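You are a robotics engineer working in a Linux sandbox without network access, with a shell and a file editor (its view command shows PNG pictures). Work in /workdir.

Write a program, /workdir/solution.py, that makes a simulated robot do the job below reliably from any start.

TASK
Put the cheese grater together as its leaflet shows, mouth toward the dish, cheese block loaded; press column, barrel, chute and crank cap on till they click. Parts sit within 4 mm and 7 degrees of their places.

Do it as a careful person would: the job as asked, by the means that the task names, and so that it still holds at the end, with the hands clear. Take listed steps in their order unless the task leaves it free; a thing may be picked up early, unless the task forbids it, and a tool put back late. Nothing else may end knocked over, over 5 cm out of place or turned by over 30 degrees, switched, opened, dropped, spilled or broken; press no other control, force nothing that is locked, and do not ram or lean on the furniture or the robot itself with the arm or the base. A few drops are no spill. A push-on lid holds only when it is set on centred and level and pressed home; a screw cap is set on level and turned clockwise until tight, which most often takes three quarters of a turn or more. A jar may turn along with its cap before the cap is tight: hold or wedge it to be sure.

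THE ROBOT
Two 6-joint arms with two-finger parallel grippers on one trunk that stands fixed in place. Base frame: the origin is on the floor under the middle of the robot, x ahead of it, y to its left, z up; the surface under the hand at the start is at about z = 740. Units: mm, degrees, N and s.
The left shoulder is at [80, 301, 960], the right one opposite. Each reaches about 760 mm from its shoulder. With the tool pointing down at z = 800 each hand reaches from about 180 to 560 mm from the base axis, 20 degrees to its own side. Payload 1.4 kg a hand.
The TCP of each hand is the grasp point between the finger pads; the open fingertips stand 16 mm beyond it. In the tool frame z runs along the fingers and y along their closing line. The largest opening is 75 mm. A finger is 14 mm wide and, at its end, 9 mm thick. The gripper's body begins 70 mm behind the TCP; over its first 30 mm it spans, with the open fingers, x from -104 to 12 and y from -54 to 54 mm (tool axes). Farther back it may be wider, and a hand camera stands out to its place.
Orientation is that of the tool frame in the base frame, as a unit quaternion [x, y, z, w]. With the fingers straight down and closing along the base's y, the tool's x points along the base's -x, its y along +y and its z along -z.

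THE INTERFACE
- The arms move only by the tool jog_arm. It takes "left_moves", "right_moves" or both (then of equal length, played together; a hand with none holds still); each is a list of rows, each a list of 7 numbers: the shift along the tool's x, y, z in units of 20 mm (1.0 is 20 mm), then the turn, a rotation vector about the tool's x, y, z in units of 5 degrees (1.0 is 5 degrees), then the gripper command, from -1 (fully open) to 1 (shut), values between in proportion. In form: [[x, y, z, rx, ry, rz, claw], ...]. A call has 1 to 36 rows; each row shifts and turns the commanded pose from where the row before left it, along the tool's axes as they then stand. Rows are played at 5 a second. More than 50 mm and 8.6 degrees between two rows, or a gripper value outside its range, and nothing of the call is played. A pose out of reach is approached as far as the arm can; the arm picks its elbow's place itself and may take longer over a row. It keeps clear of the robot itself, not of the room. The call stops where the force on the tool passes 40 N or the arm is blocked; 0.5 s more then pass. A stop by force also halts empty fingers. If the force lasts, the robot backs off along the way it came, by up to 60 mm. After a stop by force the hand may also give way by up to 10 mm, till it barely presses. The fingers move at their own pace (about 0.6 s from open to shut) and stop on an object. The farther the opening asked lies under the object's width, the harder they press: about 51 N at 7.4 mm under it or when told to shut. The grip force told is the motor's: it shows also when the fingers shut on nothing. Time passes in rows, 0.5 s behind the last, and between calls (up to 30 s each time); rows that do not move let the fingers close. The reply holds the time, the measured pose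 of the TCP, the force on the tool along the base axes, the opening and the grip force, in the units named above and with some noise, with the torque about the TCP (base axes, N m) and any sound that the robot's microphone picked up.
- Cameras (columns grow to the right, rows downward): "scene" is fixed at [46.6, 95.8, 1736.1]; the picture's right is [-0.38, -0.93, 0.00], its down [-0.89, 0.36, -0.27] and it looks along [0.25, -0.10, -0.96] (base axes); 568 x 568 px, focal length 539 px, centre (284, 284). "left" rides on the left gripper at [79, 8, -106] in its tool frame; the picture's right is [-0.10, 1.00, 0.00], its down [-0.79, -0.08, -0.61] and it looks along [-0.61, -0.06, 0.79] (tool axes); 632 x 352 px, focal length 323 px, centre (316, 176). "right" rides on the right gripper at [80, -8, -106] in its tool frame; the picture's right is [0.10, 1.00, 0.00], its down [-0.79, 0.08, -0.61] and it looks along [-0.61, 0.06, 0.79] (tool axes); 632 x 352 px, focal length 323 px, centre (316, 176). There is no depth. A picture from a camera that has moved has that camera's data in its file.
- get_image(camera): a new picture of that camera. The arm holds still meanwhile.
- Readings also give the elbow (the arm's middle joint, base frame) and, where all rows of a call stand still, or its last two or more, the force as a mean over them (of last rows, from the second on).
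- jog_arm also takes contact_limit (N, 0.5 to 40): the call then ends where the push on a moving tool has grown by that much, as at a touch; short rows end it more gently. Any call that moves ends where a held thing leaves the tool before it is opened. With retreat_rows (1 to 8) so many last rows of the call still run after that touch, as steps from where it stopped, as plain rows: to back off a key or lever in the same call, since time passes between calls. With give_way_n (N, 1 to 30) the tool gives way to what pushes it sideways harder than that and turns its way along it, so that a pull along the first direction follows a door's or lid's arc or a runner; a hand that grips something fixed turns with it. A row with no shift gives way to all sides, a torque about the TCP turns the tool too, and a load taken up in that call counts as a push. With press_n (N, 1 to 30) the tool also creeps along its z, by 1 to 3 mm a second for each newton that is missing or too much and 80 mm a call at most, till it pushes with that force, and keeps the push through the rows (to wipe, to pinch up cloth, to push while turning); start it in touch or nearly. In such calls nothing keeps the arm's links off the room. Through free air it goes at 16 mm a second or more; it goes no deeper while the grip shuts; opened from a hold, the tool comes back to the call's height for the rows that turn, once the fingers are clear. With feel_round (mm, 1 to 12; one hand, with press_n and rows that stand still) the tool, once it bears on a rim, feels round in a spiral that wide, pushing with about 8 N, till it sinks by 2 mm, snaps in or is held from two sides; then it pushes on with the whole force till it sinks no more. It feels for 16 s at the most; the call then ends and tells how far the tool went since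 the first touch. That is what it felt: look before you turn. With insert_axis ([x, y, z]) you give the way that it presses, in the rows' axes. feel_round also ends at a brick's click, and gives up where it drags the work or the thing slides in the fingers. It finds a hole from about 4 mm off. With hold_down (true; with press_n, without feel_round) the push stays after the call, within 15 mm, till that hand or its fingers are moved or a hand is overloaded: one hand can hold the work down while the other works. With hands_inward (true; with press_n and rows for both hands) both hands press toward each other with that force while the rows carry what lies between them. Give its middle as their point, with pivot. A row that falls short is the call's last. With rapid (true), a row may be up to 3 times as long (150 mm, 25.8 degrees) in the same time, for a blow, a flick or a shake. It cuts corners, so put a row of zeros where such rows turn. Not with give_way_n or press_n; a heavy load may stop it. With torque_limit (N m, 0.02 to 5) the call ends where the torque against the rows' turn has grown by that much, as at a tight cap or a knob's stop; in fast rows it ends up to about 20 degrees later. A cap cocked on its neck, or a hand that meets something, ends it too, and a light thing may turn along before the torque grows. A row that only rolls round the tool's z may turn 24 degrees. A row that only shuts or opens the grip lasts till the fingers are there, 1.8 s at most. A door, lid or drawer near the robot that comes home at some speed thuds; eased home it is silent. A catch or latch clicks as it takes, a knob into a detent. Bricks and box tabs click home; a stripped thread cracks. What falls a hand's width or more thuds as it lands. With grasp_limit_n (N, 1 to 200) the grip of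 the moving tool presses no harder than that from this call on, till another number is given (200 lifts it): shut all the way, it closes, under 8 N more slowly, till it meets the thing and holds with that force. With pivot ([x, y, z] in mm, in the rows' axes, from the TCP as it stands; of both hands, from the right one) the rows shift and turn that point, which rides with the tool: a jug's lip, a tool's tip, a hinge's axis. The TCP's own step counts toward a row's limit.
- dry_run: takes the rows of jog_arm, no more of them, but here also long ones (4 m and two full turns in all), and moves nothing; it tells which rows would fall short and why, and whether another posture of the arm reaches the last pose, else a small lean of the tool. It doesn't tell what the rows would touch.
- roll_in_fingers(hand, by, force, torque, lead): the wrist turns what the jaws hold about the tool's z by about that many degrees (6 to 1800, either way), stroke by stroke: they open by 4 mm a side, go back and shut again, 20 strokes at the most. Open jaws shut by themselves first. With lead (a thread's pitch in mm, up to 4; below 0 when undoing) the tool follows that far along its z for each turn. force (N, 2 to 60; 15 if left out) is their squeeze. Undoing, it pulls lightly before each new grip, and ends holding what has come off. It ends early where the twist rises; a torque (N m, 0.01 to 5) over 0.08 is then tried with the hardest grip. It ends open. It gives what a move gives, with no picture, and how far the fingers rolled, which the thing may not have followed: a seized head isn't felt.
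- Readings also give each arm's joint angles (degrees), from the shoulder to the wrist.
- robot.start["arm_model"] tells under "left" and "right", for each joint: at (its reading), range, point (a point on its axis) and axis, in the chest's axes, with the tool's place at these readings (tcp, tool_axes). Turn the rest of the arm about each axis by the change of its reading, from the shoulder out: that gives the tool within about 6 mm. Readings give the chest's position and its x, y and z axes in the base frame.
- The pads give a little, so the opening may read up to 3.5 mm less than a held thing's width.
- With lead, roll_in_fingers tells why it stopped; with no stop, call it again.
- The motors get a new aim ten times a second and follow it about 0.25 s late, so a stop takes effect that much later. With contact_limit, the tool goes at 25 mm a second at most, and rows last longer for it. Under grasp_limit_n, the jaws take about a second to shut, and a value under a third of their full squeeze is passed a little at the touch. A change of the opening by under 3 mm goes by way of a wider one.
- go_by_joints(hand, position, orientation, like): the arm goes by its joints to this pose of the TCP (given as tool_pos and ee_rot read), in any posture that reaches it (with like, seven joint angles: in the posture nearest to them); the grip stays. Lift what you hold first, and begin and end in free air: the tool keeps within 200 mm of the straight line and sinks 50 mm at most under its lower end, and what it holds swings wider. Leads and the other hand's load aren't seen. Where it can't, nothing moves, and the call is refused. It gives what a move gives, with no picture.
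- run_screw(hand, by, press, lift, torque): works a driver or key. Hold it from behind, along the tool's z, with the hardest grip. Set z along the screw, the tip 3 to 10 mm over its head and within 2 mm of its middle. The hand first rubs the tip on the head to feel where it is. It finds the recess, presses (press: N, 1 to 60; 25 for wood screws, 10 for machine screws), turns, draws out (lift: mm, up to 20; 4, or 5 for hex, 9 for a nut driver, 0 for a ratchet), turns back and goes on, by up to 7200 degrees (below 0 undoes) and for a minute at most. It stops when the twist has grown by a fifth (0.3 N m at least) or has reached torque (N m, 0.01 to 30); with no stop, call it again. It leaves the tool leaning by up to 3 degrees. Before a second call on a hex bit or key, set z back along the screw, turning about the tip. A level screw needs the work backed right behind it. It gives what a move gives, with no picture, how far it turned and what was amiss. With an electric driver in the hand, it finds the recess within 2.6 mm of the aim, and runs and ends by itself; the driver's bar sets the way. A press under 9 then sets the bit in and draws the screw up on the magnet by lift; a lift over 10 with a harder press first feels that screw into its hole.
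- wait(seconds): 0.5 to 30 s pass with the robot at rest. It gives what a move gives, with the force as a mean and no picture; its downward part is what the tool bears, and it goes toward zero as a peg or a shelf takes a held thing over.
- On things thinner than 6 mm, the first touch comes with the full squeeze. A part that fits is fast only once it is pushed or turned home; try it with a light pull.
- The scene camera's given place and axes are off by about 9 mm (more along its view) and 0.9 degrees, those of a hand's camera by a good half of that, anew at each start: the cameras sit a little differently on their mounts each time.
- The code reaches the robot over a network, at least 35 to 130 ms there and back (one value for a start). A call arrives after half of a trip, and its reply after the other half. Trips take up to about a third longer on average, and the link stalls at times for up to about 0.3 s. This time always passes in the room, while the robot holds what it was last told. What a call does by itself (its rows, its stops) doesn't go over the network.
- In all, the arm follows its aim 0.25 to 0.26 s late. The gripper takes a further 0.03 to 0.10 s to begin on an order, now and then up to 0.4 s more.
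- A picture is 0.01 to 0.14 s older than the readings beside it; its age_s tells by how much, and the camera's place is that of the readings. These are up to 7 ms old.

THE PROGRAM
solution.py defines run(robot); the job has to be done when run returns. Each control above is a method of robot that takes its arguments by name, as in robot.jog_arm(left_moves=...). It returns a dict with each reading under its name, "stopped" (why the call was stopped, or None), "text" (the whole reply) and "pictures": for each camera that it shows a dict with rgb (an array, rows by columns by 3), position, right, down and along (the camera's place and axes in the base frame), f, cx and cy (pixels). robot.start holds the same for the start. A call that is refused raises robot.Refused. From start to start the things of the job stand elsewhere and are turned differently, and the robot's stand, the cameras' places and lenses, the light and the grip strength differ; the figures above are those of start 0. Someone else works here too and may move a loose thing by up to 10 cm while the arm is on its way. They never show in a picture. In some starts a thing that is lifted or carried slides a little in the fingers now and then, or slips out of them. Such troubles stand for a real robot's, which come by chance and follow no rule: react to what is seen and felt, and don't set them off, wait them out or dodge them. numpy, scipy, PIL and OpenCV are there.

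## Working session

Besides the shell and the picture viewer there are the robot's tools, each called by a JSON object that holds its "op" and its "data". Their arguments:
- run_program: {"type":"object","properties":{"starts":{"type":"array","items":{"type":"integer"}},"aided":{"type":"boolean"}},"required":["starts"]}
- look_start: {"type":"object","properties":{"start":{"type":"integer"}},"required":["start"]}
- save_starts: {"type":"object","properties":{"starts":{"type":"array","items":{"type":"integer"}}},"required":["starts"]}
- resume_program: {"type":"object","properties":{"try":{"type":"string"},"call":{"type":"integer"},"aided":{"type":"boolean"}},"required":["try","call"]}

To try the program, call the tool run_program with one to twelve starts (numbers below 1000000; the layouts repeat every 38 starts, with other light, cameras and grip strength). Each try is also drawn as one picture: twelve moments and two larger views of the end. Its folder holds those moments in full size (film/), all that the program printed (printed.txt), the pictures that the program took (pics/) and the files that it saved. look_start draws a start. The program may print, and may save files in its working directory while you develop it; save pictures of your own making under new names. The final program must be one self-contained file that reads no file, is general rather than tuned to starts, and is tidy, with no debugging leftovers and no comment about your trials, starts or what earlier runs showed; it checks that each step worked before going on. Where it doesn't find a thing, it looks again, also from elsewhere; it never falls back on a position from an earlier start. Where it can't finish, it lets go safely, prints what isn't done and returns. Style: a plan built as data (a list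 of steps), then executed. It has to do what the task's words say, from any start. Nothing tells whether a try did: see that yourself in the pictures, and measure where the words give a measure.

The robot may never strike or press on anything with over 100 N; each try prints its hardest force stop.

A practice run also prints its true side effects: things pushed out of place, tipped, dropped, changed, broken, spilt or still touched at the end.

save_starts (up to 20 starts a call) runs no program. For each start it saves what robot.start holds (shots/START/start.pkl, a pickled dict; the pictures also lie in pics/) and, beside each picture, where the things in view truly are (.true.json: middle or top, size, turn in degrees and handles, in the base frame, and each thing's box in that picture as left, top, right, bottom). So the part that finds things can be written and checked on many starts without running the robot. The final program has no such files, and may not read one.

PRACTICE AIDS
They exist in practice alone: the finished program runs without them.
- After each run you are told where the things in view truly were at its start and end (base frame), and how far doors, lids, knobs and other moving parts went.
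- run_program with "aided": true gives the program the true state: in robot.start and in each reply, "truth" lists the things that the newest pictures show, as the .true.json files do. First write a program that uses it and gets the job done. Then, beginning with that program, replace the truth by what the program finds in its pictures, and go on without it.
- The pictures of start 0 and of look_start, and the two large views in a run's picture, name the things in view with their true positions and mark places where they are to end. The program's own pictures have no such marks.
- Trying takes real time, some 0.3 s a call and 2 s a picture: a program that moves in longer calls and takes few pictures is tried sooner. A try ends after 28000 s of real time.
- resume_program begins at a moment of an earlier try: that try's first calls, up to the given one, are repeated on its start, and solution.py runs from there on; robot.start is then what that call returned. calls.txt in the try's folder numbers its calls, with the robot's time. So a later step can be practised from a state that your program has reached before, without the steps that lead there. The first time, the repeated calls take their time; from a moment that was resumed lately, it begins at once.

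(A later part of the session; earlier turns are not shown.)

{"op": "run_program", "data": {"starts": [395,399,404,405,406,407,408,409,410,411,412,413], "aided": false}}

```text
start 395: the program ran to its end; ended at 1852 s after 1348 calls; force stops 0; side effects: none; picture: runs/043_start395/film.png
truly, at the start (base frame, mm): grater foot middle [326.0, 96.0, 758.0], turned 83.0 degrees; cheese dish middle [449.0, 289.0, 757.0], turned 55.0 degrees; grater drum middle [570.0, 232.0, 788.0], turned -178.0 degrees; grater crank middle [544.0, 110.0, 759.0], turned 159.0 degrees; cheese block middle [521.0, 5.0, 758.0], turned -30.0 degrees; cheese pusher middle [445.0, -112.0, 771.0], turned -91.0 degrees; grater column middle [439.0, 42.0, 774.0], turned 41.0 degrees; grater barrel middle [574.0, 320.0, 783.0], turned 77.0 degrees; crank cap middle [453.0, 182.0, 747.0], turned 29.0 degrees; feed chute middle [318.0, -92.0, 761.0], turned 134.0 degrees; mill hopper middle [415.0, -230.0, 770.0], turned 0.0 degrees
truly, at the end (base frame, mm): grater drum middle [332.0, 144.0, 860.0], turned 172.0 degrees; cheese pusher middle [333.0, 142.0, 952.0], turned -98.0 degrees; grater barrel middle [331.0, 137.0, 856.0], turned 82.0 degrees; feed chute middle [332.0, 142.0, 914.0], turned 82.0 degrees; mill hopper middle [415.0, -230.0, 770.0], turned 0.0 degrees; cast iron pot middle [385.0, -435.0, 778.0], turned -90.0 degrees
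setback: the cap did not click
setback: a joint of the grater has popped open
the grater is put together

start 399: the program ran to its end; ended at 1577 s after 1180 calls; force stops 0; side effects: none; picture: runs/043_start399/film.png
truly, at the start (base frame, mm): grater foot middle [421.0, 177.0, 758.0], turned -20.0 degrees; cheese dish middle [629.0, 60.0, 757.0], turned -114.0 degrees; grater drum middle [652.0, 178.0, 788.0], turned -75.0 degrees; grater crank middle [593.0, -100.0, 759.0], turned 164.0 degrees; cheese block middle [387.0, -165.0, 758.0], turned -144.0 degrees; cheese pusher middle [388.0, -105.0, 771.0], turned 155.0 degrees; grater column middle [424.0, 327.0, 774.0], turned -109.0 degrees; grater barrel middle [544.0, 326.0, 783.0], turned -125.0 degrees; crank cap middle [505.0, 10.0, 747.0], turned -110.0 degrees; feed chute middle [444.0, -29.0, 761.0], turned 72.0 degrees; mill hopper middle [465.0, -280.0, 770.0], turned 0.0 degrees
truly, at the end (base frame, mm): grater foot middle [410.0, 168.0, 758.0], turned -62.0 degrees; cheese dish middle [394.0, 199.0, 770.0], turned -83.0 degrees; grater drum middle [433.0, 125.0, 860.0], turned -152.0 degrees; grater crank middle [458.0, 87.0, 835.0], turned 49.0 degrees; cheese pusher middle [433.0, 128.0, 952.0], turned 120.0 degrees; grater column middle [431.0, 128.0, 793.0], turned -152.0 degrees; grater barrel middle [429.0, 131.0, 856.0], turned -60.0 degrees; crank cap middle [456.0, 85.0, 860.0], turned -150.0 degrees; feed chute middle [431.0, 128.0, 914.0], turned 120.0 degrees; mill hopper middle [465.0, -280.0, 770.0], turned 0.0 degrees; cast iron pot middle [435.0, -485.0, 778.0], turned -90.0 degrees
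setback: the left hand met something
setback: the drum has slid in the fingers
the grater is put together

start 404: the program ran to its end; ended at 1397 s after 1050 calls; force stops 0; side effects: none; picture: runs/043_start404/film.png
truly, at the start (base frame, mm): grater foot middle [381.0, 137.0, 758.0], turned -91.0 degrees; cheese dish middle [614.0, 140.0, 757.0], turned 44.0 degrees; grater drum middle [497.0, -55.0, 788.0], turned -147.0 degrees; grater crank middle [418.0, 388.0, 759.0], turned -121.0 degrees; cheese block middle [530.0, 17.0, 758.0], turned 150.0 degrees; cheese pusher middle [415.0, -105.0, 771.0], turned 76.0 degrees; grater column middle [567.0, 245.0, 774.0], turned -74.0 degrees; grater barrel middle [476.0, 273.0, 783.0], turned -94.0 degrees; crank cap middle [347.0, -8.0, 747.0], turned -158.0 degrees; feed chute middle [515.0, 166.0, 761.0], turned 144.0 degrees; mill hopper middle [465.0, -230.0, 770.0], turned 0.0 degrees
truly, at the end (base frame, mm): grater foot middle [381.0, 137.0, 758.0], turned -91.0 degrees; cheese dish middle [382.0, 172.0, 770.0], turned -20.0 degrees; grater crank middle [383.0, 43.0, 834.0], turned 31.0 degrees; cheese pusher middle [382.0, 91.0, 952.0], turned 91.0 degrees; grater column middle [380.0, 92.0, 793.0], turned -180.0 degrees; grater barrel middle [380.0, 96.0, 856.0], turned -90.0 degrees; crank cap middle [381.0, 42.0, 860.0], turned 1.0 degrees; feed chute middle [380.0, 91.0, 914.0], turned 91.0 degrees; mill hopper middle [465.0, -230.0, 770.0], turned 0.0 degrees; cast iron pot middle [435.0, -435.0, 778.0], turned -90.0 degrees
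the grater is put together

start 405: the program ran to its end; ended at 1002 s after 766 calls; force stops 0; side effects: none; picture: runs/043_start405/film.png
truly, at the start (base frame, mm): grater foot middle [368.0, 104.0, 758.0], turned 91.0 degrees; cheese dish middle [506.0, 22.0, 757.0], turned -160.0 degrees; grater drum middle [484.0, 148.0, 788.0], turned 146.0 degrees; grater crank middle [438.0, -160.0, 759.0], turned -167.0 degrees; cheese block middle [626.0, 106.0, 758.0], turned 15.0 degrees; cheese pusher middle [506.0, -79.0, 771.0], turned -73.0 degrees; grater column middle [319.0, 354.0, 774.0], turned 68.0 degrees; grater barrel middle [555.0, 309.0, 783.0], turned -109.0 degrees; crank cap middle [557.0, 165.0, 747.0], turned 153.0 degrees; feed chute middle [368.0, -80.0, 761.0], turned -75.0 degrees; mill hopper middle [415.0, -280.0, 770.0], turned 0.0 degrees; cast iron pot middle [385.0, -485.0, 778.0], turned -90.0 degrees; cross bar middle [580.0, -460.0, 751.0], turned -180.0 degrees; sieve disc middle [350.0, -665.0, 751.0], turned 90.0 degrees; mill paddle middle [485.0, -670.0, 786.0], turned 120.0 degrees; mill crank middle [585.0, -641.0, 760.0], turned -90.0 degrees
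truly, at the end (base frame, mm): grater foot middle [319.0, 61.0, 758.0], turned 100.0 degrees; cheese dish middle [325.0, 25.0, 770.0], turned 83.0 degrees; grater drum middle [311.0, 108.0, 860.0], turned -53.0 degrees; grater crank middle [303.0, 154.0, 835.0], turned -88.0 degrees; cheese block middle [626.0, 106.0, 758.0], turned 15.0 degrees; cheese pusher middle [506.0, -79.0, 771.0], turned -73.0 degrees; grater column middle [311.0, 106.0, 793.0], turned 100.0 degrees; grater barrel middle [312.0, 102.0, 856.0], turned 100.0 degrees; crank cap middle [303.0, 154.0, 861.0], turned -170.0 degrees; feed chute middle [312.0, 105.0, 914.0], turned -80.0 degrees; mill hopper middle [415.0, -280.0, 770.0], turned 0.0 degrees; cast iron pot middle [385.0, -485.0, 778.0], turned -90.0 degrees
setback: the grater is not where it was
setback: no way was found to take the cheese
setback: no way was found to take the cheese
setback: no way was found to take the cheese
setback: no way was found to take the cheese
setback: no way was found to take the cheese
setback: no way was found to take the cheese
setback: no way was found to take the cheese
setback: no way was found to take the cheese
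setback: no way was found to take the cheese
not done: put the cheese in its place; put the pusher in its place

start 406: the program ran to its end; ended at 1428 s after 1165 calls; force stops 0; side effects: none; picture: runs/043_start406/film.png
truly, at the start (base frame, mm): grater foot middle [358.0, 47.0, 758.0], turned -95.0 degrees; cheese dish middle [493.0, 141.0, 757.0], turned -23.0 degrees; grater drum middle [436.0, 283.0, 788.0], turned 82.0 degrees; grater crank middle [608.0, 166.0, 759.0], turned 103.0 degrees; cheese block middle [619.0, 67.0, 758.0], turned -127.0 degrees; cheese pusher middle [616.0, -25.0, 771.0], turned 107.0 degrees; grater column middle [486.0, -48.0, 774.0], turned 77.0 degrees; grater barrel middle [336.0, 291.0, 783.0], turned -111.0 degrees; crank cap middle [271.0, 75.0, 747.0], turned -33.0 degrees; feed chute middle [370.0, -152.0, 761.0], turned -91.0 degrees; mill hopper middle [415.0, -280.0, 770.0], turned 0.0 degrees
truly, at the end (base frame, mm): grater foot middle [358.0, 47.0, 758.0], turned -95.0 degrees; cheese dish middle [360.0, 81.0, 770.0], turned -83.0 degrees; grater drum middle [354.0, -1.0, 860.0], turned -6.0 degrees; grater crank middle [350.0, -47.0, 834.0], turned 86.0 degrees; cheese pusher middle [354.0, 1.0, 952.0], turned 84.0 degrees; grater column middle [354.0, 2.0, 793.0], turned 85.0 degrees; grater barrel middle [354.0, 6.0, 856.0], turned -95.0 degrees; crank cap middle [350.0, -47.0, 861.0], turned 174.0 degrees; feed chute middle [354.0, 2.0, 914.0], turned -95.0 degrees; mill hopper middle [415.0, -280.0, 770.0], turned 0.0 degrees; cast iron pot middle [385.0, -485.0, 778.0], turned -90.0 degrees
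setback: a joint of the grater has popped open
setback: a joint of the grater has popped open
the grater is put together

start 407: the program ran to its end; ended at 1230 s after 971 calls; force stops 0; side effects: none; picture: runs/043_start407/film.png
truly, at the start (base frame, mm): grater foot middle [391.0, 161.0, 758.0], turned -98.0 degrees; cheese dish middle [545.0, 173.0, 757.0], turned 97.0 degrees; grater drum middle [612.0, 317.0, 788.0], turned 13.0 degrees; grater crank middle [401.0, -86.0, 759.0], turned 178.0 degrees; cheese block middle [367.0, -34.0, 758.0], turned -93.0 degrees; cheese pusher middle [599.0, -54.0, 771.0], turned -59.0 degrees; grater column middle [415.0, 295.0, 774.0], turned 26.0 degrees; grater barrel middle [519.0, 294.0, 783.0], turned 132.0 degrees; crank cap middle [501.0, 99.0, 747.0], turned -132.0 degrees; feed chute middle [460.0, 15.0, 761.0], turned 154.0 degrees; cast iron pot middle [435.0, -435.0, 778.0], turned -90.0 degrees; mill hopper middle [465.0, -230.0, 770.0], turned 0.0 degrees; sieve disc middle [400.0, -615.0, 751.0], turned 90.0 degrees; cross bar middle [630.0, -410.0, 751.0], turned -180.0 degrees; mill paddle middle [535.0, -620.0, 786.0], turned 120.0 degrees
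truly, at the end (base frame, mm): grater foot middle [391.0, 161.0, 758.0], turned -98.0 degrees; cheese dish middle [397.0, 196.0, 770.0], turned 63.0 degrees; grater drum middle [384.0, 116.0, 860.0], turned 175.0 degrees; grater crank middle [375.0, 70.0, 835.0], turned 156.0 degrees; cheese pusher middle [383.0, 118.0, 952.0], turned 84.0 degrees; grater column middle [384.0, 117.0, 793.0], turned -8.0 degrees; grater barrel middle [385.0, 121.0, 856.0], turned -98.0 degrees; crank cap middle [377.0, 70.0, 861.0], turned 167.0 degrees; feed chute middle [384.0, 117.0, 914.0], turned -96.0 degrees; mill hopper middle [465.0, -230.0, 770.0], turned 0.0 degrees; cast iron pot middle [435.0, -435.0, 778.0], turned -90.0 degrees
the grater is put together

start 408: the program ran to its end; ended at 1208 s after 921 calls; force stops 0; side effects: none; picture: runs/043_start408/film.png
truly, at the start (base frame, mm): grater foot middle [354.0, 47.0, 758.0], turned -121.0 degrees; cheese dish middle [531.0, 144.0, 757.0], turned 53.0 degrees; grater drum middle [331.0, 224.0, 788.0], turned -179.0 degrees; grater crank middle [520.0, -171.0, 759.0], turned -119.0 degrees; cheese block middle [262.0, -153.0, 758.0], turned 6.0 degrees; cheese pusher middle [514.0, -32.0, 771.0], turned -104.0 degrees; grater column middle [260.0, 282.0, 774.0], turned 129.0 degrees; grater barrel middle [477.0, 306.0, 783.0], turned 64.0 degrees; crank cap middle [231.0, -64.0, 747.0], turned 99.0 degrees; feed chute middle [329.0, -119.0, 761.0], turned -44.0 degrees; cast iron pot middle [335.0, -485.0, 778.0], turned -90.0 degrees; mill hopper middle [365.0, -280.0, 770.0], turned 0.0 degrees; cross bar middle [530.0, -460.0, 751.0], turned -180.0 degrees; sieve disc middle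 [300.0, -665.0, 751.0], turned 90.0 degrees; mill paddle middle [435.0, -670.0, 786.0], turned 120.0 degrees; mill crank middle [535.0, -641.0, 760.0], turned -90.0 degrees
truly, at the end (base frame, mm): grater foot middle [354.0, 45.0, 758.0], turned -116.0 degrees; cheese dish middle [369.0, 76.0, 770.0], turned -30.0 degrees; grater drum middle [334.0, 3.0, 860.0], turned 157.0 degrees; grater crank middle [313.0, -38.0, 835.0], turned 124.0 degrees; cheese pusher middle [333.0, 5.0, 952.0], turned -113.0 degrees; grater column middle [334.0, 4.0, 793.0], turned -27.0 degrees; grater barrel middle [336.0, 8.0, 856.0], turned -115.0 degrees; crank cap middle [314.0, -39.0, 861.0], turned 154.0 degrees; feed chute middle [334.0, 4.0, 914.0], turned 67.0 degrees; mill hopper middle [365.0, -280.0, 770.0], turned 0.0 degrees; cast iron pot middle [335.0, -485.0, 778.0], turned -90.0 degrees
the grater is put together

start 409: the program ran to its end; ended at 1307 s after 1027 calls; force stops 0; side effects: none; picture: runs/043_start409/film.png
truly, at the start (base frame, mm): grater foot middle [309.0, 28.0, 758.0], turned -94.0 degrees; cheese dish middle [429.0, 97.0, 757.0], turned 87.0 degrees; grater drum middle [486.0, 215.0, 788.0], turned 142.0 degrees; grater crank middle [371.0, -151.0, 759.0], turned 4.0 degrees; cheese block middle [528.0, 21.0, 758.0], turned 129.0 degrees; cheese pusher middle [351.0, 169.0, 771.0], turned -171.0 degrees; grater column middle [447.0, -75.0, 774.0], turned -101.0 degrees; grater barrel middle [339.0, 320.0, 783.0], turned -55.0 degrees; crank cap middle [273.0, -104.0, 747.0], turned -55.0 degrees; feed chute middle [524.0, -99.0, 761.0], turned 164.0 degrees; mill hopper middle [365.0, -280.0, 770.0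], turned 0.0 degrees; cheese grater leaflet middle [711.0, 105.0, 873.0], turned -88.0 degrees
truly, at the end (base frame, mm): grater foot middle [309.0, 28.0, 758.0], turned -94.0 degrees; cheese dish middle [312.0, 65.0, 770.0], turned 180.0 degrees; grater drum middle [306.0, -20.0, 860.0], turned -2.0 degrees; grater crank middle [300.0, -66.0, 835.0], turned 152.0 degrees; cheese pusher middle [306.0, -18.0, 952.0], turned -94.0 degrees; grater column middle [306.0, -17.0, 793.0], turned -5.0 degrees; grater barrel middle [306.0, -13.0, 856.0], turned -94.0 degrees; crank cap middle [303.0, -67.0, 861.0], turned 176.0 degrees; feed chute middle [307.0, -18.0, 914.0], turned 86.0 degrees; mill hopper middle [365.0, -280.0, 770.0], turned 0.0 degrees; cast iron pot middle [335.0, -485.0, 778.0], turned -90.0 degrees
setback: the right hand met something
setback: the right hand met something
setback: something is in the way of the column
setback: the right hand met something
setback: something is in the way of the column
setback: the drum has slid in the fingers
the grater is put together

start 410: the program ran to its end; ended at 1303 s after 1021 calls; force stops 0; side effects: none; picture: runs/043_start410/film.png
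truly, at the start (base frame, mm): grater foot middle [288.0, 81.0, 758.0], turned 6.0 degrees; cheese dish middle [357.0, -56.0, 757.0], turned -119.0 degrees; grater drum middle [270.0, 331.0, 788.0], turned -103.0 degrees; grater crank middle [410.0, 318.0, 759.0], turned 16.0 degrees; cheese block middle [456.0, 121.0, 758.0], turned -9.0 degrees; cheese pusher middle [327.0, -147.0, 771.0], turned 155.0 degrees; grater column middle [271.0, 209.0, 774.0], turned -143.0 degrees; grater barrel middle [357.0, 213.0, 783.0], turned -142.0 degrees; crank cap middle [517.0, 33.0, 747.0], turned 61.0 degrees; feed chute middle [475.0, -83.0, 761.0], turned -137.0 degrees; mill hopper middle [365.0, -280.0, 770.0], turned 0.0 degrees; cheese grater leaflet middle [691.0, 100.0, 873.0], turned -89.0 degrees
truly, at the end (base frame, mm): grater foot middle [284.0, 76.0, 758.0], turned -74.0 degrees; cheese dish middle [273.0, 110.0, 770.0], turned -160.0 degrees; grater drum middle [297.0, 30.0, 860.0], turned 16.0 degrees; grater crank middle [310.0, -14.0, 834.0], turned 67.0 degrees; cheese pusher middle [297.0, 32.0, 952.0], turned 105.0 degrees; grater column middle [296.0, 33.0, 793.0], turned -164.0 degrees; grater barrel middle [295.0, 36.0, 856.0], turned -74.0 degrees; crank cap middle [310.0, -14.0, 860.0], turned -164.0 degrees; feed chute middle [296.0, 32.0, 914.0], turned -75.0 degrees; mill hopper middle [365.0, -280.0, 770.0], turned 0.0 degrees; cast iron pot middle [335.0, -485.0, 778.0], turned -90.0 degrees
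the grater is put together

start 411: the program ran to its end; ended at 1618 s after 1244 calls; force stops 0; side effects: none; picture: runs/043_start411/film.png
truly, at the start (base frame, mm): grater foot middle [404.0, 93.0, 758.0], turned -95.0 degrees; cheese dish middle [519.0, 22.0, 757.0], turned -101.0 degrees; grater drum middle [573.0, 333.0, 788.0], turned -117.0 degrees; grater crank middle [535.0, 129.0, 759.0], turned 101.0 degrees; cheese block middle [479.0, -74.0, 758.0], turned -42.0 degrees; cheese pusher middle [597.0, 131.0, 771.0], turned -139.0 degrees; grater column middle [622.0, 22.0, 774.0], turned -140.0 degrees; grater barrel middle [394.0, 251.0, 783.0], turned -74.0 degrees; crank cap middle [555.0, -132.0, 747.0], turned -118.0 degrees; feed chute middle [353.0, -153.0, 761.0], turned 78.0 degrees; cast iron pot middle [435.0, -485.0, 778.0], turned -90.0 degrees; mill hopper middle [465.0, -280.0, 770.0], turned 0.0 degrees; sieve disc middle [400.0, -665.0, 751.0], turned 90.0 degrees; mill paddle middle [535.0, -670.0, 786.0], turned 120.0 degrees; cross bar middle [630.0, -460.0, 751.0], turned -180.0 degrees
truly, at the end (base frame, mm): grater foot middle [404.0, 93.0, 758.0], turned -95.0 degrees; cheese dish middle [408.0, 128.0, 770.0], turned -50.0 degrees; grater drum middle [400.0, 45.0, 860.0], turned 117.0 degrees; grater crank middle [396.0, -1.0, 834.0], turned 84.0 degrees; cheese pusher middle [398.0, 47.0, 952.0], turned 86.0 degrees; grater column middle [400.0, 48.0, 793.0], turned -94.0 degrees; grater barrel middle [400.0, 52.0, 856.0], turned -94.0 degrees; crank cap middle [396.0, -2.0, 860.0], turned 175.0 degrees; feed chute middle [400.0, 47.0, 914.0], turned 86.0 degrees; mill hopper middle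 [465.0, -280.0, 770.0], turned 0.0 degrees; cast iron pot middle [435.0, -485.0, 778.0], turned -90.0 degrees
setback: no way was found to take the pusher
setback: no way was found to take the pusher
the grater is put together

start 412: the program ran to its end; ended at 1376 s after 1072 calls; force stops 0; side effects: none; picture: runs/043_start412/film.png
truly, at the start (base frame, mm): grater foot middle [369.0, 125.0, 758.0], turned -82.0 degrees; cheese dish middle [380.0, 285.0, 757.0], turned -127.0 degrees; grater drum middle [576.0, 397.0, 788.0], turned -7.0 degrees; grater crank middle [518.0, -28.0, 759.0], turned 97.0 degrees; cheese block middle [543.0, 61.0, 758.0], turned -4.0 degrees; cheese pusher middle [408.0, -82.0, 771.0], turned -116.0 degrees; grater column middle [509.0, 395.0, 774.0], turned 81.0 degrees; grater barrel middle [507.0, 192.0, 783.0], turned 39.0 degrees; crank cap middle [434.0, -2.0, 747.0], turned -39.0 degrees; feed chute middle [323.0, -43.0, 761.0], turned -63.0 degrees; cast iron pot middle [385.0, -435.0, 778.0], turned -90.0 degrees; mill hopper middle [415.0, -230.0, 770.0], turned 0.0 degrees; sieve disc middle [350.0, -615.0, 751.0], turned 90.0 degrees; cross bar middle [580.0, -410.0, 751.0], turned -180.0 degrees; mill paddle middle [485.0, -620.0, 786.0], turned 120.0 degrees; mill crank middle [585.0, -591.0, 760.0], turned -90.0 degrees
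truly, at the end (base frame, mm): grater foot middle [369.0, 125.0, 758.0], turned -82.0 degrees; cheese dish middle [365.0, 160.0, 770.0], turned 151.0 degrees; grater drum middle [376.0, 79.0, 860.0], turned -172.0 degrees; grater crank middle [383.0, 33.0, 835.0], turned 91.0 degrees; cheese pusher middle [376.0, 81.0, 952.0], turned -80.0 degrees; grater column middle [376.0, 81.0, 793.0], turned 97.0 degrees; grater barrel middle [375.0, 85.0, 856.0], turned -81.0 degrees; crank cap middle [383.0, 33.0, 861.0], turned -172.0 degrees; feed chute middle [376.0, 81.0, 914.0], turned -80.0 degrees; mill hopper middle [415.0, -230.0, 770.0], turned 0.0 degrees; cast iron pot middle [385.0, -435.0, 778.0], turned -90.0 degrees
setback: the dish is not seen where it was
setback: a joint of the grater has popped open
the grater is put together

start 413: the program ran to its end; ended at 1419 s after 1084 calls; force stops 0; side effects: none; picture: runs/043_start413/film.png
truly, at the start (base frame, mm): grater foot middle [398.0, 178.0, 758.0], turned 74.0 degrees; cheese dish middle [605.0, 104.0, 757.0], turned 117.0 degrees; grater drum middle [635.0, 235.0, 788.0], turned -63.0 degrees; grater crank middle [563.0, 9.0, 759.0], turned 144.0 degrees; cheese block middle [457.0, 19.0, 758.0], turned -141.0 degrees; cheese pusher middle [513.0, 112.0, 771.0], turned -45.0 degrees; grater column middle [492.0, 373.0, 774.0], turned 136.0 degrees; grater barrel middle [351.0, 388.0, 783.0], turned 94.0 degrees; crank cap middle [615.0, 354.0, 747.0], turned -6.0 degrees; feed chute middle [370.0, -53.0, 761.0], turned 38.0 degrees; cast iron pot middle [435.0, -435.0, 778.0], turned -90.0 degrees; mill hopper middle [465.0, -230.0, 770.0], turned 0.0 degrees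; sieve disc middle [400.0, -615.0, 751.0], turned 90.0 degrees; cross bar middle [630.0, -410.0, 751.0], turned -180.0 degrees; mill paddle middle [535.0, -620.0, 786.0], turned 120.0 degrees
truly, at the end (base frame, mm): grater foot middle [402.0, 146.0, 758.0], turned 104.0 degrees; cheese dish middle [411.0, 110.0, 770.0], turned 35.0 degrees; grater drum middle [390.0, 192.0, 860.0], turned 13.0 degrees; cheese pusher middle [392.0, 190.0, 952.0], turned -78.0 degrees; grater column middle [391.0, 189.0, 793.0], turned 15.0 degrees; grater barrel middle [392.0, 185.0, 856.0], turned 103.0 degrees; feed chute middle [391.0, 189.0, 914.0], turned 102.0 degrees; mill hopper middle [465.0, -230.0, 770.0], turned 0.0 degrees; cast iron pot middle [435.0, -435.0, 778.0], turned -90.0 degrees
setback: the right hand does not reach there
the grater is put together
```

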